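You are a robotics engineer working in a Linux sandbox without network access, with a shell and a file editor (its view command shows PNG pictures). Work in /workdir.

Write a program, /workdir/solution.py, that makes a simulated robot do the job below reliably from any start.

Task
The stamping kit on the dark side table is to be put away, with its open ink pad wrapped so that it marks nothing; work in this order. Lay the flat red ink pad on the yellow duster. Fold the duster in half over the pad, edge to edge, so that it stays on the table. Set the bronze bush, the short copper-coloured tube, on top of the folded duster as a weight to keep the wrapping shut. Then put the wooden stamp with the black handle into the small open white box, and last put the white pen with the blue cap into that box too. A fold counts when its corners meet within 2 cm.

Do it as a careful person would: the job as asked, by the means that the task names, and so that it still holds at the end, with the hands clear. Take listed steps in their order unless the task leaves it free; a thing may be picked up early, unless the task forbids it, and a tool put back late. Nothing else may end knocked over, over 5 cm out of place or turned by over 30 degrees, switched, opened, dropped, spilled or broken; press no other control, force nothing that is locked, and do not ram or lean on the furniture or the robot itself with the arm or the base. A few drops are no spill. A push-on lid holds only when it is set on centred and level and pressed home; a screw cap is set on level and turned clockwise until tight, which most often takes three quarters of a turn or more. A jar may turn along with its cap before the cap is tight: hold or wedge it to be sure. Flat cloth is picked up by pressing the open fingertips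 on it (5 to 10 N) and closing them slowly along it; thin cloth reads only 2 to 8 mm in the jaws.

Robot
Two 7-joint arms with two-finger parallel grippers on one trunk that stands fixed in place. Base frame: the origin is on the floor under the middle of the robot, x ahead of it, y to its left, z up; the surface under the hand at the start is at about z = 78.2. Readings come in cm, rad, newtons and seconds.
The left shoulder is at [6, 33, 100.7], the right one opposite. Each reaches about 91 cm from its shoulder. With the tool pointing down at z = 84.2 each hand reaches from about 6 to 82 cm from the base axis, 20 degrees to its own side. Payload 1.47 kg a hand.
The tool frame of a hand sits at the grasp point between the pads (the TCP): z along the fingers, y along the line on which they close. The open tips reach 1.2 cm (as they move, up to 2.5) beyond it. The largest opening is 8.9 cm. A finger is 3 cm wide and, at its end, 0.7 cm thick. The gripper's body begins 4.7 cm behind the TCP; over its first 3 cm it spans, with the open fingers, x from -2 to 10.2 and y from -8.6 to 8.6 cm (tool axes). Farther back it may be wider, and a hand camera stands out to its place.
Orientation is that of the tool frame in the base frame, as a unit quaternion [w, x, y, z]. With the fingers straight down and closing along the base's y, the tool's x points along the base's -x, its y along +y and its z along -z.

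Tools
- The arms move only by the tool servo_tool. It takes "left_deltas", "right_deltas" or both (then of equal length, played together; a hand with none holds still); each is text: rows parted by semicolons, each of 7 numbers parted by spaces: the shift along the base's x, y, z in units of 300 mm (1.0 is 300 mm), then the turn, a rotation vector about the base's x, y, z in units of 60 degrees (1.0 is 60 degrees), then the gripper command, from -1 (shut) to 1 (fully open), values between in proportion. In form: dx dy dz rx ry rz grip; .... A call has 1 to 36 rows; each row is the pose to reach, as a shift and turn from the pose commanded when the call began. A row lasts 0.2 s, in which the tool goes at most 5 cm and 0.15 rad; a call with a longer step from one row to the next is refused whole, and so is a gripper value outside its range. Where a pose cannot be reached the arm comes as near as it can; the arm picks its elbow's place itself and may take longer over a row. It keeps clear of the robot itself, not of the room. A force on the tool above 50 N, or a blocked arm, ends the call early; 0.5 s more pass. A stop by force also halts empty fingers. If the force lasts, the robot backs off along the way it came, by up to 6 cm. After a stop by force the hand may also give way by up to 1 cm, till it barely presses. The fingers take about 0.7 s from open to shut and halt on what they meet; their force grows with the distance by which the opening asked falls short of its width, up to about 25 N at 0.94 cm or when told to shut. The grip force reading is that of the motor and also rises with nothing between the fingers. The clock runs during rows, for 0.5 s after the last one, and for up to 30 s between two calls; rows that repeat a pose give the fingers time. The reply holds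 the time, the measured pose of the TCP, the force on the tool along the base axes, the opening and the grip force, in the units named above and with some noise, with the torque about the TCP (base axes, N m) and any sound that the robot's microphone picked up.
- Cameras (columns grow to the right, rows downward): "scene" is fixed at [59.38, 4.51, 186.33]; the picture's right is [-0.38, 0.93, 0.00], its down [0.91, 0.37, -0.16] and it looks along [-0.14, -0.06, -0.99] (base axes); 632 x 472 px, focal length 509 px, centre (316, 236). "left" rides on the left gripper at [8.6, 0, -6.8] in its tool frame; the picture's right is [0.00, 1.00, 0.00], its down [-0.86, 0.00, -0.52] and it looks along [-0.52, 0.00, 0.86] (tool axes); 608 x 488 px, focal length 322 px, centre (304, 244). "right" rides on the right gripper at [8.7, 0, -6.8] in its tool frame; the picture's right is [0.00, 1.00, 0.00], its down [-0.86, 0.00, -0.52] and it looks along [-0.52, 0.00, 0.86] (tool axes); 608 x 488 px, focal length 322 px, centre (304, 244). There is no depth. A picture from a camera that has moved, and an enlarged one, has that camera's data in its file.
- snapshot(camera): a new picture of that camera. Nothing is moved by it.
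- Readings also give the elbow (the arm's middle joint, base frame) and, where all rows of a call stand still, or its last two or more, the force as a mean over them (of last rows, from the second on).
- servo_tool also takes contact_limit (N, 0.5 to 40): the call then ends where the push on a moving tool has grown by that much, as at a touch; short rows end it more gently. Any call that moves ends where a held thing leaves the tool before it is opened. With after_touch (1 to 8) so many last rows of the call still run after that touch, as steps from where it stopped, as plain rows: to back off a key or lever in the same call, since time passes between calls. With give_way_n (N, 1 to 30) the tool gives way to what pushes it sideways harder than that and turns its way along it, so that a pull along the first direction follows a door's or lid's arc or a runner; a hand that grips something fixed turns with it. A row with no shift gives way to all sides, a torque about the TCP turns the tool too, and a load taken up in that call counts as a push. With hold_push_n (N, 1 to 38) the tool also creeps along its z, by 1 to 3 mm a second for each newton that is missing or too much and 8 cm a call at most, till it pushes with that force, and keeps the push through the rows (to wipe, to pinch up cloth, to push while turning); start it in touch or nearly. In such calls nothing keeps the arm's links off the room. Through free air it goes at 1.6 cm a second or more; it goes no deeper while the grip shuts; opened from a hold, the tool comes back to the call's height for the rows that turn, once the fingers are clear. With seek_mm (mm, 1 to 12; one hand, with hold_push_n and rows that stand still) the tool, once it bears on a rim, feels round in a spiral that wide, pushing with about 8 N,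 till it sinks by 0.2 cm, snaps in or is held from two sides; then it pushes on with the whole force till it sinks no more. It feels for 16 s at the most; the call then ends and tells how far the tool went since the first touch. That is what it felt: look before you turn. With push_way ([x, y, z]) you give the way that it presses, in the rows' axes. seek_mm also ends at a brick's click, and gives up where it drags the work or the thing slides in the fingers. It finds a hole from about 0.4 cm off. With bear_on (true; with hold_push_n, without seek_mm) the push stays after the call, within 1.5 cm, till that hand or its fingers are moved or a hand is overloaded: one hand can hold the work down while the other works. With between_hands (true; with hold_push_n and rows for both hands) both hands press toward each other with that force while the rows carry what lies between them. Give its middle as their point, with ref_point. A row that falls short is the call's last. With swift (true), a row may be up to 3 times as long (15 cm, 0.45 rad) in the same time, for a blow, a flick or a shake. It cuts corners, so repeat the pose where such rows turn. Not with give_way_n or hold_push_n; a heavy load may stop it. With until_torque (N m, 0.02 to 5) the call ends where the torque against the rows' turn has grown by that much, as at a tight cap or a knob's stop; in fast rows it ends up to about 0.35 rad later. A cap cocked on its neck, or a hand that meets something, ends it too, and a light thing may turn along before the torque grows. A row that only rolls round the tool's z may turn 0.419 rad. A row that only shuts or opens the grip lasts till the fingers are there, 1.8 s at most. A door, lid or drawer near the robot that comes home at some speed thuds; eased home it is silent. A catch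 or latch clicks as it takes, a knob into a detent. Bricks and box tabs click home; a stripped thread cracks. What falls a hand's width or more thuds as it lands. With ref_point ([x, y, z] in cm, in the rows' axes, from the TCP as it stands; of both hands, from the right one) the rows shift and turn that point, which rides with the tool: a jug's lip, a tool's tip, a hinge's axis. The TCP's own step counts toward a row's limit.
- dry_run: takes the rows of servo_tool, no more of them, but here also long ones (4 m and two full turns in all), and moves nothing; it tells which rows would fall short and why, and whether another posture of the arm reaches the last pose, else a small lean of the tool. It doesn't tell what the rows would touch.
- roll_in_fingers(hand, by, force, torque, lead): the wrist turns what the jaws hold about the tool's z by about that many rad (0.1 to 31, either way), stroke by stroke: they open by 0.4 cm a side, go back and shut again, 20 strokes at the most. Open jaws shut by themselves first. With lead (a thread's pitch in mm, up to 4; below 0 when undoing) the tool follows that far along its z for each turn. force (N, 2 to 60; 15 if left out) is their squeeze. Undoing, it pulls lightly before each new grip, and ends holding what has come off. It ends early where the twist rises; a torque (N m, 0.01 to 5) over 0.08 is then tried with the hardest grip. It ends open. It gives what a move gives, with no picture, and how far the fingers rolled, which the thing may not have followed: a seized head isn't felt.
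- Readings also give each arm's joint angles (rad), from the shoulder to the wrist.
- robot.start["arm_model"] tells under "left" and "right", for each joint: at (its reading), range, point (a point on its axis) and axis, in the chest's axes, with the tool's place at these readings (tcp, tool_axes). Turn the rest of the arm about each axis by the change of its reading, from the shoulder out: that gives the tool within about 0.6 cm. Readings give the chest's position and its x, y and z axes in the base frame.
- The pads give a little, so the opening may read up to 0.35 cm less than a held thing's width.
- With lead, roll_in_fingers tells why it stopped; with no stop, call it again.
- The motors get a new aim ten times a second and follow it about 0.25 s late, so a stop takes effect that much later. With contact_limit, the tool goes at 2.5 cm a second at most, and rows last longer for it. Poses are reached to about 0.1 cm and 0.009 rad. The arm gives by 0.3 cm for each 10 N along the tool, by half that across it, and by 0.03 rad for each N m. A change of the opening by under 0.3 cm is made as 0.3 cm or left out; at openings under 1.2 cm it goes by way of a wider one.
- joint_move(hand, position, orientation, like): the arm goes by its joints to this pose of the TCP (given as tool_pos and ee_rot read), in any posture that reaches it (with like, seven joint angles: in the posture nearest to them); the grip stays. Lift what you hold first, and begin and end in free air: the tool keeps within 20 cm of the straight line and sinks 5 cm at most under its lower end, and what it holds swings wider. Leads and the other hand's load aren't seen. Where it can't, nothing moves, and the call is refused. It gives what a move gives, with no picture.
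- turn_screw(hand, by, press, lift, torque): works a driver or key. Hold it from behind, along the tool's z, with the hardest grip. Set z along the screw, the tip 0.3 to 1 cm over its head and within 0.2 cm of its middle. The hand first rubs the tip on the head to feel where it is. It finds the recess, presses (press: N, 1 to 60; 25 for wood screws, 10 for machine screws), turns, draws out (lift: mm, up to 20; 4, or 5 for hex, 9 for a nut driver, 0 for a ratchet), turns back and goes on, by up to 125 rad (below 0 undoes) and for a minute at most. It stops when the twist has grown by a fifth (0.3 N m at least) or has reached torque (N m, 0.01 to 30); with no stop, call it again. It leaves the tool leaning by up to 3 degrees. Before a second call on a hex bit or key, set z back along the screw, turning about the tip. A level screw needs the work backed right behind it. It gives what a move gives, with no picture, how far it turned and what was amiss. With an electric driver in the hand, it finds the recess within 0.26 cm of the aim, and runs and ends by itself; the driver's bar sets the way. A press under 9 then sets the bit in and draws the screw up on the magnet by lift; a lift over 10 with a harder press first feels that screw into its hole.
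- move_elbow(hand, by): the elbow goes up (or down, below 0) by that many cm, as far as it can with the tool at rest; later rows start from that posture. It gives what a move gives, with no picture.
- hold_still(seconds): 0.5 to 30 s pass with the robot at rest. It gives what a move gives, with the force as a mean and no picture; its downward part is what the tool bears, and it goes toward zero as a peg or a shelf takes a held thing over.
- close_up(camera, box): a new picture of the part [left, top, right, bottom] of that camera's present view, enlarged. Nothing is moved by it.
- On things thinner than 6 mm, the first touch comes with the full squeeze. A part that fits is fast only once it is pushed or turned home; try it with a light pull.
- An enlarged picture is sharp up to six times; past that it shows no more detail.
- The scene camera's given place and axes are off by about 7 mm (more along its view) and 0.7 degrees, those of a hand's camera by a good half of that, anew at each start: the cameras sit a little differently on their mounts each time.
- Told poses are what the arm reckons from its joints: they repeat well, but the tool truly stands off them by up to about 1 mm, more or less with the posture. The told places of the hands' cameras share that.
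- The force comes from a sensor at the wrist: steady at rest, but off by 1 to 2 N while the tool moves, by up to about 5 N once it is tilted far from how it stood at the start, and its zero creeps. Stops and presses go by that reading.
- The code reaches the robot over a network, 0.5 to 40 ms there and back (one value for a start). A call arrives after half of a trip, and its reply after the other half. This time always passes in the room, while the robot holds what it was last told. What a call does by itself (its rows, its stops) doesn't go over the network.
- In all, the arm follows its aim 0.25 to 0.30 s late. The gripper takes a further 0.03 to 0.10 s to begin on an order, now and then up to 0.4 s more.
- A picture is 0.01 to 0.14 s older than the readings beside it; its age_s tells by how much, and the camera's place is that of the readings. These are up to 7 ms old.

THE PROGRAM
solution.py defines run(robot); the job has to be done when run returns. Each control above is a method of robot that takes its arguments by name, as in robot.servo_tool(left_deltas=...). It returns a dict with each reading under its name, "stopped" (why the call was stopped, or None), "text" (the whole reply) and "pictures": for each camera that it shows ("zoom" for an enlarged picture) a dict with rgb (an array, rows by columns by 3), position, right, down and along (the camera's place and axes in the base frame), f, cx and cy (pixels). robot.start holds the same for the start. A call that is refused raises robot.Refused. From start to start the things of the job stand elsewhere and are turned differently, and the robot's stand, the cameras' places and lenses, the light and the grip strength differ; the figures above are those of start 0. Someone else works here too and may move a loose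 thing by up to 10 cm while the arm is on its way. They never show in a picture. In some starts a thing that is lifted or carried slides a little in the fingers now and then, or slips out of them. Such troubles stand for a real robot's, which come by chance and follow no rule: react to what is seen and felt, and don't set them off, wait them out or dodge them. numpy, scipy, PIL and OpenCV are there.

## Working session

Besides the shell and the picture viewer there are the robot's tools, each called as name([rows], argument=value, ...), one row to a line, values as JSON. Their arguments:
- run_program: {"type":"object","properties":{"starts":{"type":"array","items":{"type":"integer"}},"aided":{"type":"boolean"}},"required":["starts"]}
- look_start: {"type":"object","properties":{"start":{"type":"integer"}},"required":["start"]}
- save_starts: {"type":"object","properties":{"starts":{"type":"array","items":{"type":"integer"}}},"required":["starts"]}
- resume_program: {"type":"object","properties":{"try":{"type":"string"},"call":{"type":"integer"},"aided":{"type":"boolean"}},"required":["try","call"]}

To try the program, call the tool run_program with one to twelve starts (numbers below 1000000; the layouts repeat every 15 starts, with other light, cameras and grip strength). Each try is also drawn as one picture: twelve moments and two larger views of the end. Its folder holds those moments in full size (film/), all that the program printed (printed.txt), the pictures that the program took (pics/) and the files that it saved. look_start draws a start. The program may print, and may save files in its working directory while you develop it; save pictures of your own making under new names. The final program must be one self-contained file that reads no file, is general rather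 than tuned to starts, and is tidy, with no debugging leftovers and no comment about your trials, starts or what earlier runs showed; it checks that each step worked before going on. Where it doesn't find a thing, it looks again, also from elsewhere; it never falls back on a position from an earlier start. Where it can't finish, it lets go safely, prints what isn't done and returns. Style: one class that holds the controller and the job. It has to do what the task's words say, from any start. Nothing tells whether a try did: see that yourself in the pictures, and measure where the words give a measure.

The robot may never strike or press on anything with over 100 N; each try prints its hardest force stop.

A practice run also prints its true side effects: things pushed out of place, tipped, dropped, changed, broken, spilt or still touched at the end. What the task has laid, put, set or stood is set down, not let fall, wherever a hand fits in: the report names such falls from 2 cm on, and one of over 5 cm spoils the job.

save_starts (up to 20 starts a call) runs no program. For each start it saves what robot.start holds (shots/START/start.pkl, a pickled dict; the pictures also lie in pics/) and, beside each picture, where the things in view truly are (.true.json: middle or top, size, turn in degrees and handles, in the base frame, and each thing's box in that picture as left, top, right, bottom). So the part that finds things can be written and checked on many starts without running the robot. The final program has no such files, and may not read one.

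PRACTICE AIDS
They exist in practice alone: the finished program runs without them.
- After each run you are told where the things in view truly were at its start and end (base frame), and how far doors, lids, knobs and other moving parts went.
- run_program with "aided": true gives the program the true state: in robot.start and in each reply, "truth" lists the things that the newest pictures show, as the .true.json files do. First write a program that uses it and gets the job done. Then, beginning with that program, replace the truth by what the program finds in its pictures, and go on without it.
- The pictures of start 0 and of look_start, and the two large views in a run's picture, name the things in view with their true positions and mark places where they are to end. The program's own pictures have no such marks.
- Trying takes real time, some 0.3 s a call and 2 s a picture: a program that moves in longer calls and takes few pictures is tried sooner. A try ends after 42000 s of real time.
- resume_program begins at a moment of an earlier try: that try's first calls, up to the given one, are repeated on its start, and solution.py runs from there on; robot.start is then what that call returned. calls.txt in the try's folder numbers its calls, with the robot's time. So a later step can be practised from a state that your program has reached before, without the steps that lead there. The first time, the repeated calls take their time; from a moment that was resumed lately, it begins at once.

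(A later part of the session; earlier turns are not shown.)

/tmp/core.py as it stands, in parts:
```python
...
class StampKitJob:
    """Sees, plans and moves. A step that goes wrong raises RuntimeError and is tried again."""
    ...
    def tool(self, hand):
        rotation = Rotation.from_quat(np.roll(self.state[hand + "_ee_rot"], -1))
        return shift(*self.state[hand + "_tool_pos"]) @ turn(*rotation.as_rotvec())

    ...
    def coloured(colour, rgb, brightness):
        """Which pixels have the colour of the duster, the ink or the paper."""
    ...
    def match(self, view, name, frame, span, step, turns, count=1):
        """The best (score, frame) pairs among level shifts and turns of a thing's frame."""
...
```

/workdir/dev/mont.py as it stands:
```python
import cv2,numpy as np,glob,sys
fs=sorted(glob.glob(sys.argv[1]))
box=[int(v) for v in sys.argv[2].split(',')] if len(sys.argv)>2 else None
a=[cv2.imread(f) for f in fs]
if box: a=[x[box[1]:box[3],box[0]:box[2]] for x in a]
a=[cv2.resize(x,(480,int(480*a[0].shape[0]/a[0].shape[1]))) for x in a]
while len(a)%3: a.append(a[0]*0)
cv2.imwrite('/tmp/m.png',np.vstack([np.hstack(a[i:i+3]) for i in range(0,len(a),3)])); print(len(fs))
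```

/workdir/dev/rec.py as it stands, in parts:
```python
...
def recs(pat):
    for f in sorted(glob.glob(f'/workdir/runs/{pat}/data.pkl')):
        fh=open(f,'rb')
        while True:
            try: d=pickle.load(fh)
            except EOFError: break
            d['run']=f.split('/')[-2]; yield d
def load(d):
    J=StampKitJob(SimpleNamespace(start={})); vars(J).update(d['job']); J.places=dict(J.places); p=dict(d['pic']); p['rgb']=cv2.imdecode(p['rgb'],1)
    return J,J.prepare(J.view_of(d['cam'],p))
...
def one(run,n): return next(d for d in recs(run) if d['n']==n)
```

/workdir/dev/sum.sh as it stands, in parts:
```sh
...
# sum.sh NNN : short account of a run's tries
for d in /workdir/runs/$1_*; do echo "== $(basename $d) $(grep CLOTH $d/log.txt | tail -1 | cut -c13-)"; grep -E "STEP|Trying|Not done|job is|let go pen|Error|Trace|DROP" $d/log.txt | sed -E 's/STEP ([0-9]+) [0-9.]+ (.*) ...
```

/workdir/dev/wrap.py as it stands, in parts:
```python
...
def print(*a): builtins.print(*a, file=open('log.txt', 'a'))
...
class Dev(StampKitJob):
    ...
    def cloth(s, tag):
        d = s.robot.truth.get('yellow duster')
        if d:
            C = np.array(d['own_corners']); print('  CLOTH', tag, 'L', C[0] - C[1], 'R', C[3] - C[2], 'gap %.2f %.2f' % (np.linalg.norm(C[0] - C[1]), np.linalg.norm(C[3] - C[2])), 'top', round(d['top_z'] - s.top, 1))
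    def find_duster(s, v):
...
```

run_program(starts=[318630,148591,388427,640188,47764,71510,807651,527092,92828,359784,573205,57326])

```text
start 318630: the program ran to its end; ended at 271 s after 116 calls; force stops 0; side effects: none; picture: runs/021_start318630/film.png
truly, at the start (base frame, cm): red ink pad middle [41.1, 20.6, 78.6], turned -96.0 degrees; yellow duster middle [50.9, -5.2, 78.0], its own corners [[62.2, 6.0, 78.0], [40.4, 6.3, 78.0], [40.1, -15.7, 78.0], [61.9, -16.0, 78.0]], 100% lying open; side table top top [48.1, -5.0, 77.9], turned -179.0 degrees; bronze bush middle [29.1, -38.4, 79.4], turned -84.0 degrees; paid stamp middle [38.9, -37.4, 81.8], turned 82.0 degrees; small white box middle [53.4, -29.1, 81.4], turned 66.0 degrees; ballpoint pen middle [36.9, -8.8, 78.4], turned -99.0 degrees; mini oven flex middle [71.0, -44.5, 109.1]; microwave flex middle [70.9, -42.2, 95.0]; picking list middle [58.8, 20.1, 77.9], its own corners [[47.5, 26.3, 78.0], [49.3, 11.6, 77.9], [70.1, 14.0, 77.9], [68.4, 28.7, 77.9]], 100% lying open
truly, at the end (base frame, cm): red ink pad middle [46.1, -5.0, 78.7], turned 89.0 degrees; yellow duster middle [45.2, -5.0, 78.4], its own corners [[41.2, 6.3, 79.0], [41.0, 6.3, 78.0], [40.5, -15.7, 78.0], [40.6, -15.1, 78.9]], 50% lying open; side table top top [48.1, -5.0, 77.9], turned -179.0 degrees; bronze bush middle [45.7, -4.8, 80.9], turned 6.0 degrees; paid stamp middle [57.2, -28.0, 82.2], turned 157.0 degrees; small white box middle [53.5, -29.1, 81.4], turned 66.0 degrees; ballpoint pen middle [53.2, -29.8, 78.8], turned 128.0 degrees; office light switch middle [68.4, 48.3, 115.5], turned to 50.0 degrees (shut 0.0, open 50.0)
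truly, parts that move: office light switch turns from 0 (shut) to 50 (open) degrees: 50 at the start, 50 to 50 on the way, 50 at the end; microwave door turns from 0 (shut) to 100 (open) degrees: 0 at the start, 0 to 0 on the way, 0 at the end
The job is done.

start 148591: the program ran to its end; ended at 332 s after 136 calls; force stops 0; side effects: none; picture: runs/021_start148591/film.png
truly, at the start (base frame, cm): red ink pad middle [37.6, 21.0, 78.1], turned 6.0 degrees; yellow duster middle [59.8, -2.7, 77.6], its own corners [[70.7, 8.8, 77.6], [48.9, 8.4, 77.6], [49.3, -13.6, 77.6], [71.0, -13.2, 77.6]], 100% lying open; side table top top [57.0, -2.6, 77.5], turned -178.0 degrees; bronze bush middle [41.9, -29.4, 79.0], turned -113.0 degrees; paid stamp middle [37.6, -36.2, 81.4], turned -16.0 degrees; small white box middle [62.4, -26.8, 81.0], turned -29.0 degrees; ballpoint pen middle [36.7, -7.2, 77.9], turned 56.0 degrees
truly, at the end (base frame, cm): red ink pad middle [54.9, -2.6, 78.2], turned 91.0 degrees; yellow duster middle [54.1, -2.9, 78.0], its own corners [[49.2, 8.1, 78.5], [49.4, 8.4, 77.6], [49.6, -13.6, 77.6], [50.1, -13.4, 78.5]], 50% lying open; side table top top [57.0, -2.6, 77.5], turned -178.0 degrees; bronze bush middle [54.7, -2.9, 80.5], turned -167.0 degrees; paid stamp middle [60.6, -28.0, 79.4], turned -29.0 degrees; small white box middle [62.4, -26.8, 81.0], turned -29.0 degrees; ballpoint pen middle [64.4, -27.9, 78.3], turned -98.0 degrees
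truly, parts that move: microwave door turns from 0 (shut) to 100 (open) degrees: 0 at the start, 0 to 0 on the way, 0 at the end
Trying to put the stamp into the box: stopped in row 22 (right hand): the held thing left the tool; the commanded pose is now the measured one
The job is done.

start 388427: the program ran to its end; ended at 333 s after 133 calls; force stops 0; side effects: none; picture: runs/021_start388427/film.png
truly, at the start (base frame, cm): red ink pad middle [39.0, 12.7, 79.0], turned -99.0 degrees; yellow duster middle [54.1, -12.8, 78.4], its own corners [[66.6, -2.9, 78.4], [44.9, -0.2, 78.4], [42.1, -22.0, 78.4], [63.8, -24.7, 78.4]], 100% lying open; side table top top [51.3, -12.3, 78.3], turned 174.0 degrees; bronze bush middle [31.7, -28.4, 79.8], turned 166.0 degrees; paid stamp middle [43.3, -41.9, 82.2], turned -74.0 degrees; small white box middle [63.0, -39.7, 81.8], turned 100.0 degrees; ballpoint pen middle [31.3, -2.9, 78.8], turned 72.0 degrees; mini oven flex middle [69.7, -54.1, 109.5]; microwave flex middle [69.9, -51.8, 95.4]
truly, at the end (base frame, cm): red ink pad middle [48.0, -11.6, 79.1], turned -97.0 degrees; yellow duster middle [47.0, -11.9, 78.8], its own corners [[44.1, -0.2, 79.4], [43.9, -0.1, 78.4], [41.1, -21.9, 78.4], [41.3, -21.6, 79.4]], 49% lying open; side table top top [51.3, -12.3, 78.3], turned 174.0 degrees; bronze bush middle [47.5, -11.9, 81.3], turned 98.0 degrees; paid stamp middle [57.7, -38.8, 82.6], turned -78.0 degrees; small white box middle [63.0, -39.7, 81.8], turned 100.0 degrees; ballpoint pen middle [63.1, -40.8, 79.2], turned -151.0 degrees
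truly, parts that move: microwave door turns from 0 (shut) to 100 (open) degrees: 0 at the start, 0 to 0 on the way, 0 at the end
The job is done.

start 640188: the program ran to its end; ended at 366 s after 151 calls; force stops 0; side effects: none; picture: runs/021_start640188/film.png
truly, at the start (base frame, cm): red ink pad middle [42.3, 20.5, 79.5], turned -169.0 degrees; yellow duster middle [67.0, -9.6, 78.9], its own corners [[77.2, 2.7, 78.9], [55.5, 0.9, 78.9], [57.1, -21.0, 78.9], [78.8, -19.3, 78.9]], 100% lying open; side table top top [64.2, -9.6, 78.8], turned -174.0 degrees; bronze bush middle [52.7, -34.1, 80.3], turned -77.0 degrees; paid stamp middle [46.2, -21.8, 82.7], turned -124.0 degrees; small white box middle [72.9, -30.9, 82.3], turned 59.0 degrees; ballpoint pen middle [42.3, -0.2, 79.3], turned -169.0 degrees
truly, at the end (base frame, cm): red ink pad middle [54.3, -5.9, 79.6], turned -87.0 degrees; yellow duster middle [53.6, -6.1, 79.3], its own corners [[48.1, 4.5, 79.9], [48.2, 4.9, 78.9], [49.9, -17.0, 78.9], [50.1, -16.7, 79.8]], 49% lying open; side table top top [64.2, -9.6, 78.8], turned -174.0 degrees; bronze bush middle [54.1, -6.2, 81.8], turned 48.0 degrees; paid stamp middle [67.6, -29.9, 83.1], turned -119.0 degrees; small white box middle [72.9, -30.9, 82.3], turned 59.0 degrees; ballpoint pen middle [73.1, -30.6, 79.7], turned 119.0 degrees
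truly, parts that move: microwave door turns from 0 (shut) to 100 (open) degrees: 0 at the start, 0 to 0 on the way, 0 at the end
The job is done.

start 47764: the program ran to its end; ended at 355 s after 143 calls; force stops 0; side effects: none; picture: runs/021_start47764/film.png
truly, at the start (base frame, cm): red ink pad middle [36.2, 31.9, 78.2], turned 24.0 degrees; yellow duster middle [60.3, 5.3, 77.6], its own corners [[70.5, 17.6, 77.6], [48.8, 15.7, 77.6], [50.6, -6.2, 77.6], [72.3, -4.3, 77.6]], 100% lying open; side table top top [57.5, 5.3, 77.5], turned -174.0 degrees; bronze bush middle [54.0, -28.6, 79.0], turned 27.0 degrees; paid stamp middle [61.7, -24.0, 81.4], turned 63.0 degrees; small white box middle [73.7, -11.9, 81.0], turned 88.0 degrees; ballpoint pen middle [44.8, 24.4, 78.0], turned 11.0 degrees
truly, at the end (base frame, cm): red ink pad middle [50.9, 8.0, 78.3], turned -85.0 degrees; yellow duster middle [49.9, 7.5, 78.0], its own corners [[44.6, 18.2, 78.5], [44.6, 18.3, 77.6], [46.3, -3.5, 77.6], [46.3, -3.1, 78.5]], 49% lying open; side table top top [57.5, 5.3, 77.5], turned -174.0 degrees; bronze bush middle [50.7, 7.8, 80.5], turned -59.0 degrees; paid stamp middle [69.8, -15.2, 81.8], turned -1.0 degrees; small white box middle [73.7, -11.9, 81.0], turned 88.0 degrees; ballpoint pen middle [73.6, -11.4, 78.4], turned 150.0 degrees
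truly, parts that move: microwave door turns from 0 (shut) to 100 (open) degrees: 0 at the start, 0 to 0 on the way, 0 at the end
Trying to lay the pad on the duster: the pad is no longer where it was
The job is done.

start 71510: the program ran to its end; ended at 293 s after 119 calls; force stops 0; side effects: none; picture: runs/021_start71510/film.png
truly, at the start (base frame, cm): red ink pad middle [46.1, 16.7, 77.9], turned 7.0 degrees; yellow duster middle [57.1, -7.3, 77.4], its own corners [[68.4, 4.0, 77.4], [46.6, 4.1, 77.4], [46.3, -17.9, 77.4], [68.1, -18.1, 77.4]], 100% lying open; side table top top [54.3, -7.1, 77.3], turned -179.0 degrees; bronze bush middle [42.4, -40.3, 78.8], turned -120.0 degrees; paid stamp middle [39.2, -28.6, 81.2], turned -136.0 degrees; small white box middle [62.4, -38.8, 80.8], turned -49.0 degrees; ballpoint pen middle [34.7, -10.2, 77.7], turned 64.0 degrees; mini oven flex middle [77.3, -46.6, 108.5]; microwave flex middle [77.3, -44.3, 94.4]; picking list middle [64.9, 18.0, 77.3], its own corners [[53.6, 24.1, 77.3], [55.4, 9.4, 77.3], [76.2, 12.0, 77.3], [74.4, 26.7, 77.3]], 100% lying open
truly, at the end (base frame, cm): red ink pad middle [52.3, -7.1, 78.0], turned 89.0 degrees; yellow duster middle [51.4, -7.2, 77.8], its own corners [[47.1, 4.1, 78.3], [47.2, 4.1, 77.4], [46.8, -17.8, 77.4], [46.9, -17.0, 79.1]], 50% lying open; side table top top [54.3, -7.1, 77.3], turned -179.0 degrees; bronze bush middle [51.9, -7.2, 80.3], turned 177.0 degrees; paid stamp middle [57.3, -38.7, 81.6], turned -139.0 degrees; small white box middle [62.4, -38.8, 80.8], turned -49.0 degrees; ballpoint pen middle [62.6, -39.4, 78.1], turned 69.0 degrees
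truly, parts that move: microwave door turns from 0 (shut) to 100 (open) degrees: 0 at the start, 0 to 0 on the way, 0 at the end
The job is done.

start 807651: the program ran to its end; ended at 343 s after 135 calls; force stops 0; side effects: none; picture: runs/021_start807651/film.png
truly, at the start (base frame, cm): red ink pad middle [37.9, 25.4, 77.7], turned -16.0 degrees; yellow duster middle [60.7, -5.9, 77.1], its own corners [[71.4, 5.8, 77.1], [49.6, 5.0, 77.1], [50.3, -17.0, 77.1], [72.1, -16.2, 77.1]], 100% lying open; side table top top [57.9, -5.9, 77.0], turned -177.0 degrees; bronze bush middle [38.0, -21.7, 78.5], turned 84.0 degrees; paid stamp middle [43.4, -29.6, 80.9], turned 89.0 degrees; small white box middle [59.1, -36.6, 80.5], turned 152.0 degrees; ballpoint pen middle [41.1, -13.7, 77.5], turned -26.0 degrees
truly, at the end (base frame, cm): red ink pad middle [54.3, -3.1, 77.8], turned 91.0 degrees; yellow duster middle [53.3, -3.3, 77.5], its own corners [[48.5, 7.6, 78.0], [48.5, 7.8, 77.1], [49.0, -14.1, 77.1], [49.3, -13.8, 78.0]], 49% lying open; side table top top [57.9, -5.9, 77.0], turned -177.0 degrees; bronze bush middle [53.9, -3.2, 80.0], turned -11.0 degrees; paid stamp middle [59.8, -31.2, 81.3], turned -27.0 degrees; small white box middle [59.1, -36.6, 80.5], turned 152.0 degrees; ballpoint pen middle [60.2, -37.0, 77.9], turned 45.0 degrees; microwave flex middle [82.4, -42.0, 94.1]; mini oven flex middle [82.5, -44.3, 108.2]; microwave door middle [47.8, -69.4, 99.4], turned to 0.0 degrees (shut 0.0, open 100.0)
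truly, parts that move: microwave door turns from 0 (shut) to 100 (open) degrees: 0 at the start, 0 to 0 on the way, 0 at the end
The job is done.

start 527092: the program ran to its end; ended at 299 s after 123 calls; force stops 0; side effects: none; picture: runs/021_start527092/film.png
truly, at the start (base frame, cm): red ink pad middle [33.6, 13.5, 78.2], turned -34.0 degrees; yellow duster middle [56.2, -3.4, 77.6], its own corners [[66.8, 8.5, 77.6], [45.0, 7.5, 77.6], [45.9, -14.5, 77.6], [67.7, -13.5, 77.7]], 100% lying open; side table top top [53.3, -3.3, 77.5], turned -176.0 degrees; bronze bush middle [37.6, -23.0, 79.0], turned 47.0 degrees; paid stamp middle [44.7, -37.4, 81.4], turned -170.0 degrees; small white box middle [67.4, -28.1, 81.0], turned 35.0 degrees; ballpoint pen middle [34.0, -13.6, 78.0], turned 27.0 degrees; picking list middle [62.6, 22.4, 77.6], its own corners [[51.0, 27.8, 77.6], [53.5, 13.3, 77.6], [74.2, 16.9, 77.6], [71.6, 31.5, 77.6]], 100% lying open
truly, at the end (base frame, cm): red ink pad middle [51.4, -3.1, 78.3], turned -89.0 degrees; yellow duster middle [50.4, -3.6, 78.1], its own corners [[45.6, 7.3, 78.6], [45.4, 7.5, 77.6], [46.2, -14.4, 77.6], [46.8, -13.9, 79.5]], 50% lying open; side table top top [53.3, -3.3, 77.5], turned -176.0 degrees; bronze bush middle [50.9, -3.6, 80.5], turned 138.0 degrees; paid stamp middle [65.9, -22.4, 81.8], turned -147.0 degrees; small white box middle [67.4, -28.1, 81.0], turned 35.0 degrees; ballpoint pen middle [67.1, -28.4, 78.4], turned 154.0 degrees; microwave flex middle [78.2, -39.2, 94.6]; mini oven flex middle [78.4, -41.5, 108.7]
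truly, parts that move: microwave door turns from 0 (shut) to 100 (open) degrees: 0 at the start, 0 to 0 on the way, 0 at the end
The job is done.

start 92828: the program ran to its end; ended at 359 s after 173 calls; force stops 0; side effects: none; picture: runs/021_start92828/film.png
truly, at the start (base frame, cm): red ink pad middle [31.2, 19.6, 79.4], turned 176.0 degrees; yellow duster middle [54.8, -6.2, 78.9], its own corners [[66.3, 4.8, 78.9], [44.5, 5.5, 78.9], [43.7, -16.5, 78.9], [65.5, -17.2, 78.9]], 100% lying open; side table top top [52.0, -5.9, 78.8], turned 180.0 degrees; bronze bush middle [38.7, -0.4, 80.3], turned 86.0 degrees; paid stamp middle [52.5, -22.7, 82.7], turned -2.0 degrees; small white box middle [51.3, -38.5, 82.3], turned -49.0 degrees; ballpoint pen middle [46.2, 15.3, 79.2], turned 123.0 degrees; picking list middle [63.2, 19.0, 78.8], its own corners [[52.0, 25.3, 78.8], [53.4, 10.6, 78.8], [74.3, 12.6, 78.8], [72.9, 27.4, 78.8]], 100% lying open; office light switch middle [73.4, 46.9, 116.4], turned to 50.0 degrees (shut 0.0, open 50.0)
truly, at the end (base frame, cm): red ink pad middle [49.7, -5.7, 79.5], turned -91.0 degrees; yellow duster middle [55.4, -6.2, 79.0], its own corners [[62.4, 4.7, 78.9], [45.7, 5.3, 78.9], [45.0, -16.5, 78.9], [65.1, -16.4, 79.3]], 90% lying open; side table top top [52.0, -5.9, 78.8], turned 180.0 degrees; bronze bush middle [38.7, -0.4, 80.3], turned 86.0 degrees; paid stamp middle [52.5, -22.7, 82.7], turned -2.0 degrees; small white box middle [51.3, -38.5, 82.3], turned -49.0 degrees; ballpoint pen middle [46.2, 15.3, 79.2], turned 123.0 degrees
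truly, parts that move: office light switch turns from 0 (shut) to 50 (open) degrees: 50 at the start, 50 to 50 on the way, 50 at the end
Trying to fold the duster over the pad: the duster is no longer where it was
Trying to fold the duster over the pad: the duster is no longer where it was
Trying to fold the duster over the pad: the duster is no longer where it was
Trying to fold the duster over the pad: the duster is no longer where it was
Trying to fold the duster over the pad: the duster is no longer where it was
Trying to fold the duster over the pad: the duster lies neither flat nor folded in half
Trying to fold the duster over the pad: the duster lies neither flat nor folded in half
Trying to fold the duster over the pad: the duster lies neither flat nor folded in half
Trying to fold the duster over the pad: the duster lies neither flat nor folded in half
Trying to fold the duster over the pad: the duster lies neither flat nor folded in half
Not done: fold the duster over the pad; set the bush on the duster; put the stamp into the box; put the pen into the box

start 359784: the program ran to its end; ended at 318 s after 129 calls; force stops 0; side effects: none; picture: runs/021_start359784/film.png
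truly, at the start (base frame, cm): red ink pad middle [38.4, 20.5, 78.5], turned -86.0 degrees; yellow duster middle [62.4, -3.0, 77.9], its own corners [[72.9, 9.0, 77.9], [51.1, 7.8, 77.9], [52.3, -14.2, 77.9], [74.0, -13.0, 78.0]], 100% lying open; side table top top [59.6, -3.0, 77.8], turned -175.0 degrees; bronze bush middle [46.7, -15.9, 79.3], turned 164.0 degrees; paid stamp middle [43.1, -36.9, 81.7], turned -35.0 degrees; small white box middle [62.6, -26.3, 81.3], turned 70.0 degrees; ballpoint pen middle [38.9, 4.2, 78.3], turned 35.0 degrees
truly, at the end (base frame, cm): red ink pad middle [54.3, 0.0, 78.6], turned 93.0 degrees; yellow duster middle [53.3, -0.5, 78.4], its own corners [[48.0, 10.3, 78.8], [48.4, 10.6, 78.0], [49.3, -11.2, 77.9], [49.5, -11.1, 78.8]], 50% lying open; side table top top [59.6, -3.0, 77.8], turned -175.0 degrees; bronze bush middle [53.9, -0.2, 80.8], turned 138.0 degrees; paid stamp middle [58.5, -22.9, 82.1], turned -109.0 degrees; small white box middle [62.6, -26.3, 81.3], turned 70.0 degrees; ballpoint pen middle [62.5, -27.1, 78.7], turned 9.0 degrees
truly, parts that move: microwave door turns from 0 (shut) to 100 (open) degrees: 0 at the start, 0 to 0 on the way, 0 at the end
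The job is done.

start 573205: the program ran to its end; ended at 344 s after 151 calls; force stops 0; side effects: none; picture: runs/021_start573205/film.png
truly, at the start (base frame, cm): red ink pad middle [35.5, 11.8, 77.9], turned -101.0 degrees; yellow duster middle [55.5, -18.5, 77.3], its own corners [[67.8, -8.4, 77.3], [46.1, -6.0, 77.3], [43.6, -27.8, 77.3], [65.3, -30.3, 77.3]], 100% lying open; side table top top [52.7, -18.0, 77.2], turned 175.0 degrees; bronze bush middle [41.8, -37.3, 78.7], turned -162.0 degrees; paid stamp middle [31.8, -49.0, 81.1], turned 169.0 degrees; small white box middle [63.5, -47.8, 80.7], turned -2.0 degrees; ballpoint pen middle [36.1, -18.8, 77.7], turned -117.0 degrees; mini oven flex middle [71.5, -59.6, 108.4]; microwave flex middle [71.7, -57.3, 94.3]
truly, at the end (base frame, cm): red ink pad middle [46.5, -14.2, 78.0], turned 84.0 degrees; yellow duster middle [45.5, -14.5, 77.7], its own corners [[42.1, -2.9, 78.2], [42.4, -2.7, 77.3], [39.8, -24.4, 77.3], [40.6, -23.8, 78.8]], 49% lying open; side table top top [52.7, -18.0, 77.2], turned 175.0 degrees; bronze bush middle [46.2, -14.7, 80.2], turned -49.0 degrees; paid stamp middle [61.8, -42.3, 81.5], turned 178.0 degrees; small white box middle [63.6, -47.8, 80.7], turned -2.0 degrees; ballpoint pen middle [64.2, -47.9, 78.1], turned -121.0 degrees
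truly, parts that move: microwave door turns from 0 (shut) to 100 (open) degrees: 0 at the start, 0 to 0 on the way, 0 at the end
Trying to put the pen into the box: stopped in row 20 (right hand): the held thing left the tool; the commanded pose is now the measured one
The job is done.

start 57326: the program ran to its end; ended at 329 s after 144 calls; force stops 0; side effects: none; picture: runs/021_start57326/film.png
truly, at the start (base frame, cm): red ink pad middle [35.4, 23.7, 78.4], turned 27.0 degrees; yellow duster middle [56.7, -6.0, 77.9], its own corners [[68.1, 5.2, 77.9], [46.3, 5.5, 77.9], [45.8, -16.5, 77.9], [67.6, -16.8, 77.9]], 100% lying open; side table top top [53.9, -5.8, 77.8], turned -180.0 degrees; bronze bush middle [42.1, -15.1, 79.3], turned 171.0 degrees; paid stamp middle [38.4, -31.8, 81.7], turned -92.0 degrees; small white box middle [66.1, -32.0, 81.3], turned 82.0 degrees; ballpoint pen middle [36.7, 1.7, 78.2], turned -22.0 degrees
truly, at the end (base frame, cm): red ink pad middle [51.9, -5.4, 78.5], turned -91.0 degrees; yellow duster middle [51.0, -5.9, 78.3], its own corners [[46.8, 5.4, 78.8], [46.8, 5.5, 77.9], [46.3, -16.5, 77.9], [46.4, -16.0, 78.8]], 50% lying open; side table top top [53.9, -5.8, 77.8], turned -180.0 degrees; bronze bush middle [51.6, -5.8, 80.8], turned -104.0 degrees; paid stamp middle [60.9, -33.1, 82.1], turned -99.0 degrees; small white box middle [66.1, -32.0, 81.3], turned 82.0 degrees; ballpoint pen middle [66.2, -31.4, 78.6], turned -37.0 degrees
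truly, parts that move: microwave door turns from 0 (shut) to 100 (open) degrees: 0 at the start, 0 to 0 on the way, 0 at the end
The job is done.
```

```bash
cd /workdir; ls runs/021_start92828/pics/*.png | xargs -n1 basename | paste -sd' ' | cut -c1-900; sed -n 36,66p runs/021_start92828/calls.txt | paste -sd'|'
```

```text
000_left.png 000_right.png 000_scene.png 002_left.png 003_right.png 006_left.png 007_right.png 010_scene.png 021_zoom.png 025_left.png 029_left.png 031_zoom.png 035_zoom.png 046_zoom.png 050_left.png 051_right.png 059_left.png 060_right.png 074_zoom.png 078_left.png 079_right.png 087_left.png 088_right.png 101_zoom.png 105_left.png 106_right.png 113_left.png 114_right.png 127_zoom.png 130_left.png 131_right.png 138_left.png 139_right.png 152_zoom.png 155_left.png 156_right.png 163_left.png 164_right.png 175_zoom.png 181_right.png 184_right.png 186_zoom.png 191_zoom.png 202_zoom.png 203_zoom.png 204_zoom.png 205_zoom.png 206_zoom.png 207_zoom.png
36 95.1 s servo_tool|37 96.1 s servo_tool|38 96.1 s snapshot|39 96.2 s snapshot|40 102.1 s servo_tool|41 104.2 s servo_tool|42 106.2 s servo_tool|43 109.0 s servo_tool|44 112.0 s servo_tool|45 112.0 s snapshot|46 112.1 s snapshot|47 115.4 s servo_tool|48 116.7 s servo_tool|49 118.5 s servo_tool|50 119.7 s servo_tool|51 121.1 s servo_tool|52 122.3 s servo_tool|53 123.6 s servo_tool|54 130.2 s servo_tool|55 131.1 s move_elbow|56 132.1 s servo_tool|57 132.1 s close_up|58 139.5 s servo_tool|59 140.5 s servo_tool|60 140.5 s snapshot|61 140.6 s snapshot|62 146.4 s servo_tool|63 148.5 s servo_tool|64 150.7 s servo_tool|65 153.5 s servo_tool|66 156.4 s servo_tool
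```

View /workdir/runs/021_start92828/film.png

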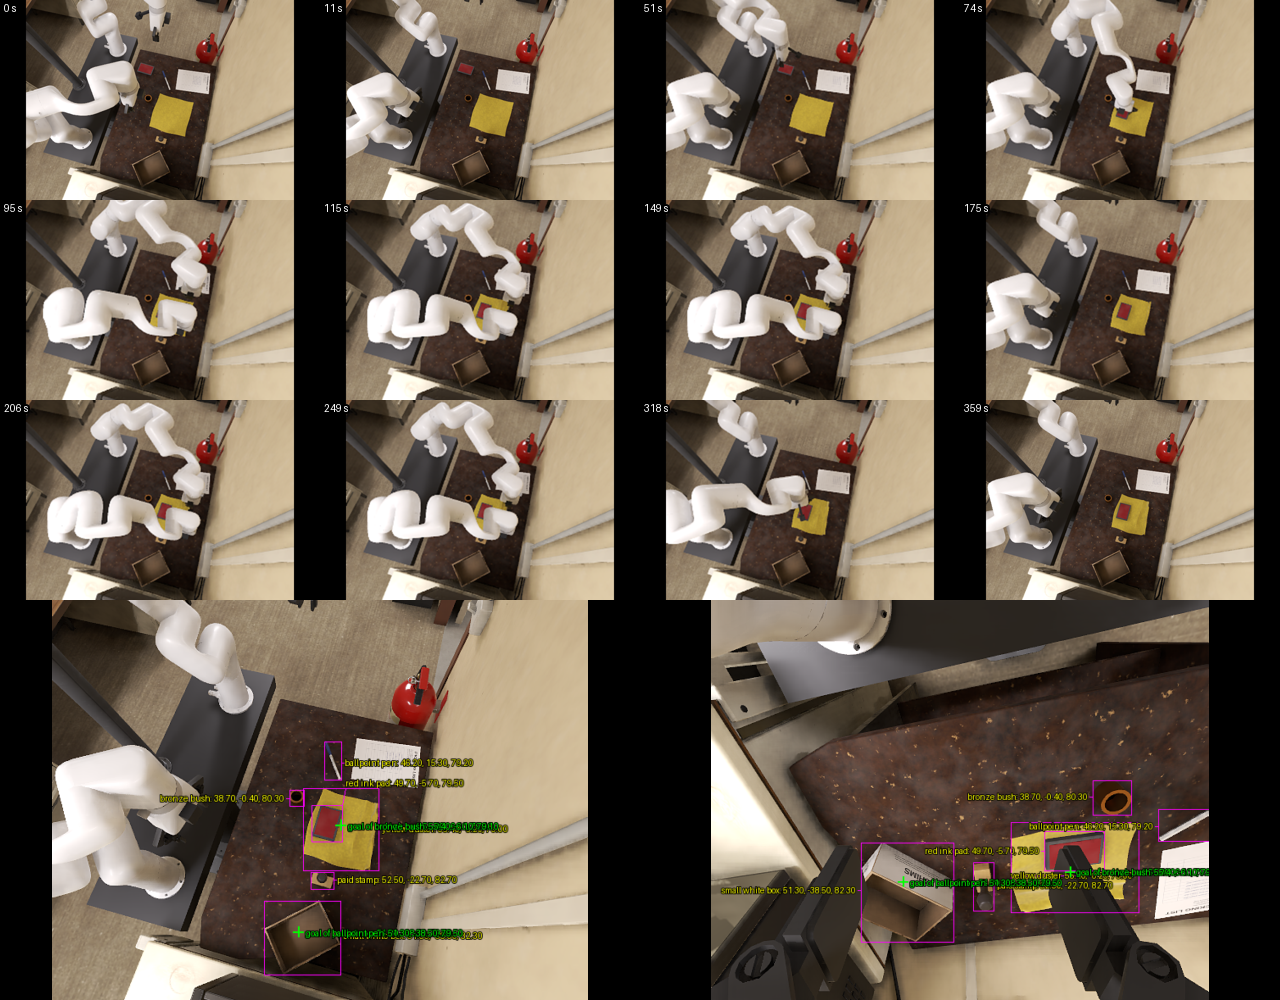

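```bash
cd /workdir; cat > dev/ymask.py <<'EOF'
import sys; sys.path[:0]=['/tmp']
from core import *
out=[]
for f in sys.argv[1:]:
    bgr=cv2.imread(f); rgb=bgr[...,::-1]
    red, green, _ = rgb[::4, ::4].reshape(-1, 3).T + 4.0
    brown = (green < 0.82 * red) & (green > 0.6 * red) & (red < 140)
    b=np.median(red[brown]); m=StampKitJob.coloured('yellow',cv2.GaussianBlur(rgb.astype(np.float32),(0,0),1),b)
    print(f,b,np.median(rgb[m],axis=0))
    v=bgr.copy(); cv2.drawContours(v,cv2.findContours(m.astype(np.uint8),cv2.RETR_LIST,cv2.CHAIN_APPROX_NONE)[0],-1,(255,0,255),1); out.append(cv2.resize(v,(608,488)))
if len(out)%2: out.append(out[0]*0)
cv2.imwrite('/tmp/m.png',np.vstack([np.hstack(out[i:i+2]) for i in range(0,len(out),2)]))
EOF
python3 dev/ymask.py runs/021_start92828/pics/{059_left,060_right}.png
```

```text
runs/021_start92828/pics/059_left.png 70.0 [225. 202.  85.]
runs/021_start92828/pics/060_right.png 106.0 [242. 194.  96.]
```

View /tmp/m.png

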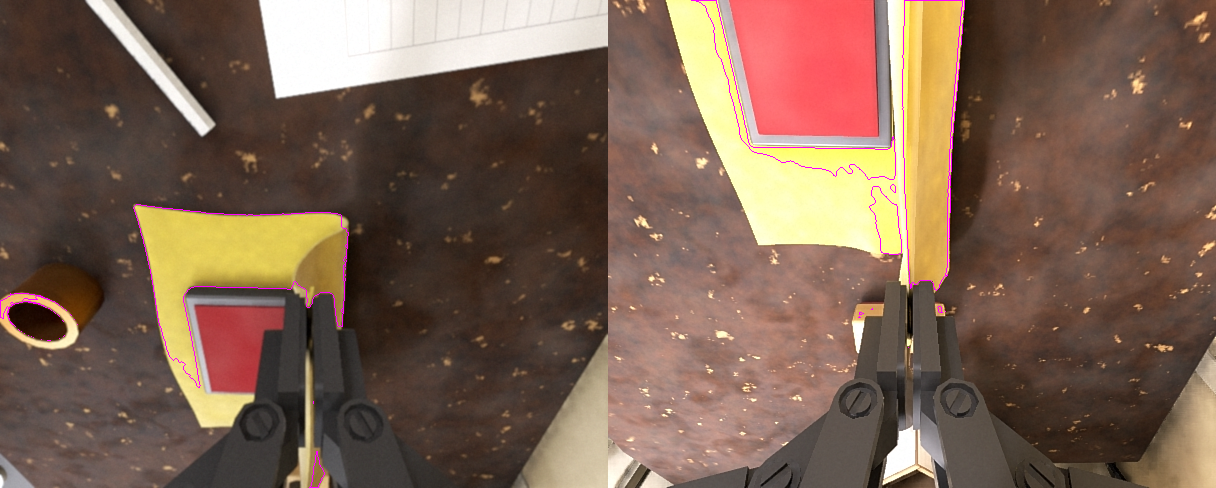

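```bash
cd /workdir; cat dev/rec.py; cat > dev/tbite.py <<'EOF'
import sys,re,glob,pickle,os; sys.path[:0]=['/tmp']
from core import *
np.set_printoptions(precision=2,suppress=True,linewidth=200)
def recs(run):
    f=open(run+'/data.pkl','rb')
    while True:
        try: yield pickle.load(f)
        except EOFError: return
for run in sorted(sum((glob.glob('/workdir/runs/'+a) for a in sys.argv[1:]),[])):
    if not os.path.exists(run+'/log.txt'): continue
    L=open(run+'/log.txt').read().split('\n'); I=[i for i,l in enumerate(L) if l.startswith('  corner 1')]
    if not I: continue
    rows=[re.match(r'\s+\. (\d+) \S+ (\w) \[(.*?)\] w (\S+) F \[(.*?)\]',l) for l in L[I[-1]+1:I[-1]+9]]
    n=int(rows[0][1]); d=[r for r in recs(run) if r['n']<n][-1]; C=np.array(d['truth']['yellow duster']['own_corners']); F=d['job']['duster'].frame
    res=next(l for l in L[I[-1]:] if 'CLOTH' in l); s=''
    for k,(c,sg) in enumerate(((C[0],1),(C[3],-1))):
        p0,p1=(np.array(rows[j+k][3].split(),float) for j in (2,4)); w0=float(rows[2+k][4])
        s+=f" | b0 {(c-p0)@F[:3,0]+w0/2:.2f} b1 {(c-p1)@F[:3,0]:.2f} in {sg*(c-p1)@F[:3,1]:.2f} z {p0[2]:.2f} {p1[2]:.2f} w {rows[4+k][4]} {rows[6+k][4]} Fz {rows[4+k][5].split(',')[2]}"
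    print(run.split('/')[-1][:3]+run.split('start')[-1].rjust(7),s,res[res.index('gap'):][:13])
EOF
python3 dev/tbite.py '01[3579]_*'
```

```text
import sys,pickle,glob; sys.path[:0]=['/workdir/dev','/tmp']
from core import *
from mont import mont
np.set_printoptions(precision=2,suppress=True,linewidth=200)
N={'pad':'red ink pad','bush':'bronze bush','stamp':'paid stamp','pen':'ballpoint pen','box':'small white box'}
def recs(pat):
    for f in sorted(glob.glob(f'/workdir/runs/{pat}/data.pkl')):
        fh=open(f,'rb')
        while True:
            try: d=pickle.load(fh)
            except EOFError: break
            d['run']=f.split('/')[-2]; yield d
def load(d):
    J=StampKitJob(SimpleNamespace(start={})); vars(J).update(d['job']); J.places=dict(J.places); p=dict(d['pic']); p['rgb']=cv2.imdecode(p['rgb'],1)
    return J,J.prepare(J.view_of(d['cam'],p))
def crop(J,v,c,half,size=300,gamma=.7):
    px=J.pixels(v,np.array(c,float)); k=v.focal/np.linalg.norm(v.eye-c)*half; h=size/2
    M=np.array([[h/k,0,h-px[0]*h/k],[0,h/k,h-px[1]*h/k]])
    return (255*(cv2.warpAffine(v.rgb[...,::-1].copy(),M,(size,size))/255.)**gamma).astype(np.uint8)
def true_frame(d,n):
    t=d['truth'][N[n]]; return shift(*t['centre'][:2],t['foot_top_z'][0])@turn(z=np.radians(t['yaw']+(90 if n=='box' else 0)))
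def draw(J,v,im,n,F,col):
    for P,_ in THINGS[n].parts: cv2.polylines(im,[cv2.convexHull(J.pixels(v,out_of(F,P)).round().astype(np.int32))],True,col,1)
def one(run,n): return next(d for d in recs(run) if d['n']==n)
013     11  | b0 2.05 b1 1.88 in 1.77 z 2.63 2.57 w 0.24 0.24 Fz  5.2 | b0 2.26 b1 2.11 in 1.25 z 2.59 2.55 w 0.24 0.2 Fz  5.6 gap 0.92 1.17
013     25  | b0 2.19 b1 2.00 in 1.60 z 2.54 2.49 w 0.24 0.24 Fz  5.0 | b0 2.43 b1 2.22 in 1.46 z 2.60 2.60 w 0.4 0.24 Fz  5.8 gap 1.06 0.97
013      3  | b0 2.24 b1 2.09 in 1.68 z 2.58 2.54 w 0.23 0.23 Fz  5.8 | b0 2.25 b1 2.13 in 1.54 z 2.55 2.52 w 0.29 0.29 Fz  5.7 gap 0.92 0.99
013      4  | b0 1.99 b1 1.84 in 1.63 z 2.53 2.53 w 0.23 0.23 Fz  4.9 | b0 2.18 b1 1.98 in 1.52 z 2.59 2.52 w 0.23 0.23 Fz  5.6 gap 0.95 1.00
013      5  | b0 2.01 b1 1.84 in 1.89 z 2.59 2.52 w 0.25 0.25 Fz  6.6 | b0 2.25 b1 2.11 in 1.46 z 2.54 2.53 w 0.25 0.2 Fz  6.0 gap 1.02 1.03
013      6  | b0 2.17 b1 1.94 in 1.76 z 2.58 2.55 w 0.24 0.24 Fz  6.7 | b0 2.06 b1 1.86 in 1.56 z 2.60 2.54 w 0.24 0.24 Fz  5.1 gap 0.95 0.94
013      8  | b0 2.29 b1 2.16 in 1.86 z 2.59 2.55 w 0.26 0.26 Fz  6.6 | b0 2.13 b1 1.98 in 1.54 z 2.57 2.53 w 0.26 0.26 Fz  5.4 gap 0.92 0.99
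013      9  | b0 2.20 b1 1.93 in 1.76 z 2.61 2.58 w 0.23 0.23 Fz  5.2 | b0 2.23 b1 2.03 in 1.52 z 2.57 2.51 w 0.23 0.23 Fz  5.5 gap 0.91 0.99
015    100  | b0 2.17 b1 1.94 in 1.73 z 2.56 2.49 w 0.24 0.24 Fz  5.5 | b0 2.29 b1 2.09 in 1.40 z 2.57 2.53 w 0.24 0.24 Fz  5.9 gap 0.93 0.97
015     23  | b0 2.24 b1 2.09 in 1.66 z 2.60 2.56 w 0.3 0.3 Fz  5.3 | b0 2.29 b1 2.07 in 1.46 z 2.58 2.56 w 0.33 0.3 Fz  5.8 gap 1.00 1.08
015     45  | b0 2.15 b1 1.93 in 1.64 z 2.55 2.51 w 0.24 0.24 Fz  5.6 | b0 2.23 b1 2.04 in 1.62 z 2.57 2.51 w 0.24 0.24 Fz  6.9 gap 0.95 0.99
015     46  | b0 2.12 b1 1.90 in 1.77 z 2.57 2.52 w 0.23 0.23 Fz  5.1 | b0 2.15 b1 1.96 in 1.56 z 2.55 2.54 w 0.23 0.23 Fz  5.1 gap 0.97 0.94
015     47  | b0 2.17 b1 2.05 in 1.72 z 2.61 2.57 w 0.24 0.24 Fz  5.0 | b0 2.29 b1 2.10 in 1.52 z 2.58 2.56 w 0.24 0.24 Fz  6.5 gap 0.92 0.97
015     57  | b0 2.22 b1 1.92 in 1.66 z 2.62 2.58 w 0.23 0.23 Fz  5.7 | b0 2.16 b1 1.99 in 1.45 z 2.62 2.56 w 0.23 0.23 Fz  5.4 gap 0.94 0.96
015     58  | b0 2.30 b1 2.04 in 1.80 z 2.55 2.53 w 0.24 0.24 Fz  6.5 | b0 2.20 b1 2.07 in 1.44 z 2.69 2.66 w 0.19 0.19 Fz  5.3 gap 0.92 1.00
015     59  | b0 2.20 b1 2.00 in 1.76 z 2.63 2.56 w 0.23 0.23 Fz  4.8 | b0 2.17 b1 2.06 in 1.45 z 2.54 2.51 w 0.23 0.23 Fz  5.9 gap 0.97 0.83
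015     64  | b0 2.30 b1 2.03 in 1.78 z 2.61 2.53 w 0.24 0.24 Fz  6.6 | b0 2.34 b1 2.16 in 1.44 z 2.56 2.51 w 0.24 0.24 Fz  5.2 gap 0.99 0.94
015     82  | b0 2.18 b1 1.93 in 1.71 z 2.68 2.64 w 0.25 0.25 Fz  6.5 | b0 2.28 b1 2.08 in 1.48 z 2.51 2.50 w 0.25 0.25 Fz  5.9 gap 0.94 0.95
017    101  | b0 2.26 b1 2.13 in 1.75 z 2.60 2.56 w 0.24 0.24 Fz  5.6 | b0 2.27 b1 2.15 in 1.51 z 2.55 2.48 w 0.28 0.28 Fz  4.8 gap 0.92 1.06
017    102  | b0 2.54 b1 2.36 in 1.69 z 2.55 2.52 w 0.23 0.23 Fz  5.6 | b0 2.40 b1 2.27 in 1.48 z 2.57 2.54 w 0.23 0.23 Fz  6.3 gap 1.04 1.02
017    103  | b0 2.24 b1 2.00 in 1.76 z 2.57 2.51 w 0.24 0.24 Fz  5.8 | b0 2.24 b1 2.06 in 1.45 z 2.58 2.56 w 0.32 0.24 Fz  5.9 gap 1.02 0.99
017    104  | b0 2.26 b1 2.02 in 1.77 z 2.55 2.53 w 0.25 0.25 Fz  6.1 | b0 2.27 b1 2.10 in 1.46 z 2.54 2.49 w 0.25 0.25 Fz  4.6 gap 0.91 1.00
017    106  | b0 2.22 b1 1.99 in 1.72 z 2.59 2.52 w 0.23 0.23 Fz  5.3 | b0 2.10 b1 1.92 in 1.45 z 2.59 2.54 w 0.23 0.23 Fz  5.2 gap 0.97 1.08
017    108  | b0 2.16 b1 1.91 in 1.61 z 2.53 2.48 w 0.24 0.24 Fz  6.1 | b0 2.11 b1 2.01 in 1.57 z 2.52 2.49 w 0.24 0.24 Fz  4.8 gap 0.99 0.97
017    109  | b0 2.06 b1 1.92 in 1.79 z 2.62 2.60 w 0.28 0.28 Fz  6.6 | b0 2.27 b1 2.08 in 1.54 z 2.56 2.50 w 0.28 0.28 Fz  5.9 gap 1.03 0.92
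017    110  | b0 2.35 b1 2.15 in 1.77 z 2.56 2.53 w 0.23 0.23 Fz  5.2 | b0 2.12 b1 1.97 in 1.40 z 2.84 2.81 w 0.29 0.29 Fz  5.6 gap 0.91 1.03
017    111  | b0 1.95 b1 1.72 in 1.78 z 2.59 2.52 w 0.24 0.24 Fz  6.3 | b0 2.15 b1 1.98 in 1.57 z 2.54 2.49 w 0.24 0.24 Fz  4.9 gap 0.93 1.05
017    112  | b0 2.03 b1 1.90 in 1.66 z 2.62 2.58 w 0.29 0.29 Fz  7.1 | b0 2.21 b1 2.04 in 1.50 z 2.55 2.52 w 0.31 0.23 Fz  6.6 gap 0.92 1.09
017     45  | b0 2.06 b1 1.81 in 1.84 z 2.54 2.52 w 0.24 0.24 Fz  6.0 | b0 2.45 b1 2.19 in 1.44 z 2.56 2.52 w 0.24 0.24 Fz  6.8 gap 0.92 1.03
017     47  | b0 2.22 b1 2.03 in 1.83 z 2.61 2.56 w 0.24 0.24 Fz  5.1 | b0 2.07 b1 1.92 in 1.57 z 2.58 2.55 w 0.24 0.24 Fz  6.0 gap 0.95 0.94
019    122  | b0 2.22 b1 2.03 in 1.95 z 2.55 2.53 w 0.27 0.27 Fz  6.3 | b0 2.20 b1 2.00 in 1.58 z 2.54 2.53 w 0.27 0.27 Fz  5.5 gap 0.94 0.97
019    124  | b0 2.23 b1 2.00 in 1.53 z 2.53 2.47 w 0.23 0.23 Fz  6.0 | b0 2.15 b1 1.95 in 1.61 z 2.60 2.55 w 0.23 0.23 Fz  5.7 gap 0.97 0.99
019    131  | b0 2.39 b1 2.21 in 1.78 z 2.51 2.51 w 0.46 0.23 Fz  5.4 | b0 2.27 b1 2.06 in 1.64 z 2.56 2.50 w 0.23 0.19 Fz  6.6 gap 0.92 1.73
019    133  | b0 2.15 b1 1.97 in 1.75 z 2.55 2.49 w 0.29 0.29 Fz  5.2 | b0 2.21 b1 2.05 in 1.48 z 2.61 2.54 w 0.25 0.25 Fz  6.5 gap 0.91 1.08
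019    145  | b0 2.11 b1 1.97 in 1.67 z 2.57 2.53 w 0.23 0.23 Fz  6.1 | b0 2.17 b1 1.99 in 1.42 z 2.54 2.51 w 0.23 0.23 Fz  5.4 gap 0.91 1.03
019    157  | b0 2.36 b1 2.12 in 1.49 z 2.53 2.51 w 0.31 0.28 Fz  4.9 | b0 2.19 b1 1.97 in 1.38 z 2.57 2.55 w 0.28 0.28 Fz  5.9 gap 0.94 0.99
```

```bash
cd /workdir; git -C /workdir status 2>/dev/null | head -1; mv dev/mont.py dev/tile.py; cat > dev/mont.py <<'EOF'
import cv2,numpy as np
def mont(ims,cols,path='/tmp/m.png'):
    ims=[cv2.resize(x,ims[0].shape[1::-1]) for x in ims]
    while len(ims)%cols: ims.append(ims[0]*0)
    cv2.imwrite(path,np.vstack([np.hstack(ims[i:i+cols]) for i in range(0,len(ims),cols)]))
EOF
cat > dev/tbite2.py <<'EOF'
from rec import *
import re,os
for run in sorted(sum((glob.glob('/workdir/runs/'+a) for a in sys.argv[1:]),[])):
    if not os.path.exists(run+'/log.txt'): continue
    L=open(run+'/log.txt').read().split('\n'); I=[i for i,l in enumerate(L) if l.startswith('  corner 1')]
    if not I: continue
    n=int(L[I[-1]+8].split()[1]); d=one(run.split('/')[-1],n+2); C=np.array(d['truth']['yellow duster']['own_corners']); F=d['job']['duster'].frame
    res=next(l for l in L[I[-1]:] if 'CLOTH' in l); st=d['job']['state']
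    print(run.split('start')[-1].rjust(4),*(np.round((c-st[h+'_tool_pos'])@F[:3,:3]+[0,0,2.45],1) for c,h in ((C[0],'left'),(C[3],'right'))),res[res.index(' R '):res.index('gap')])
EOF
python3 dev/tbite2.py '01[379]_*' | tr -s ' '
```

```text
 11 [ 0. 1.7 -0.1] [ 0. -1.1 -0.1] R [-0.1 0.6 1. ] 
 25 [ 0.1 1.5 -0. ] [-0. -1.3 -0.1] R [0.2 0.3 0.9] 
 3 [ 0. 1.5 -0.1] [ 0. -1.4 -0. ] R [0.1 0.4 0.9] 
 4 [ 0. 1.5 -0. ] [ 0.1 -1.3 -0.1] R [-0.1 0.6 0.8] 
 5 [-0. 1.7 -0.1] [ 0.1 -1.2 -0.1] R [0.1 0.5 0.9] 
 6 [-0.1 1.7 -0.1] [ 0. -1.4 -0.1] R [0.2 0.2 0.9] 
 8 [ 0.1 1.7 -0.1] [-0. -1.3 -0.1] R [0.1 0.4 0.9] 
 9 [ 0.1 1.7 -0. ] [ 0. -1.3 -0. ] R [0.1 0.4 0.9] 
 101 [ 0.1 1.6 -0.1] [ 0. -1.3 -0. ] R [0.2 0.3 1. ] 
 102 [ 0.1 1.6 -0.1] [ 0.1 -1.4 -0. ] R [0. 0.2 1. ] 
 103 [-0. 1.6 -0. ] [ 0. -1.3 -0.1] R [0.3 0.3 0.9] 
 104 [ 0. 1.6 -0.1] [ 0.1 -1.3 -0.1] R [0.2 0.4 0.9] 
 106 [ 0. 1.7 -0.1] [-0.1 -1.3 -0.1] R [0. 0.4 1. ] 
 108 [ 0. 1.5 -0.1] [ 0. -1.4 -0.1] R [0.3 0.2 0.9] 
 109 [ 0.1 1.6 -0.1] [ 0.1 -1.3 -0.1] R [0. 0.2 0.9] 
 110 [ 0.1 1.6 -0.1] [-0.1 -1.3 -0.2] R [0.3 0.4 0.9] 
 111 [-0. 1.7 -0. ] [ 0. -1.5 -0.1] R [0.1 0.3 1. ] 
 112 [ 0. 1.6 -0.1] [ 0. -1.4 -0.1] R [0.3 0.3 1. ] 
 45 [ 0. 1.7 -0.1] [ 0. -1.2 -0. ] R [0.1 0.5 0.9] 
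 47 [ 0. 1.7 -0.1] [ 0. -1.3 -0.1] R [0.2 0.2 0.9] 
 122 [ 0.1 1.9 -0.1] [-0. -1.4 -0.2] R [0.3 0.2 0.9] 
 124 [0.1 1.5 0. ] [ 0.1 -1.5 -0.1] R [0.3 0.3 0.9] 
 131 [ 0.1 1.6 -0. ] [ 0.5 -1.1 -0.5] R [0.3 0.6 1.6] 
 133 [ 0. 1.6 -0.1] [-0. -1.3 -0.1] R [0. 0.4 1. ] 
 145 [ 0. 1.7 -0.1] [-0. -1.2 -0.1] R [0.1 0.5 0.9] 
 157 [ 0. 1.4 -0. ] [-0. -1.2 -0.2] R [0.1 0.4 0.9] 
```

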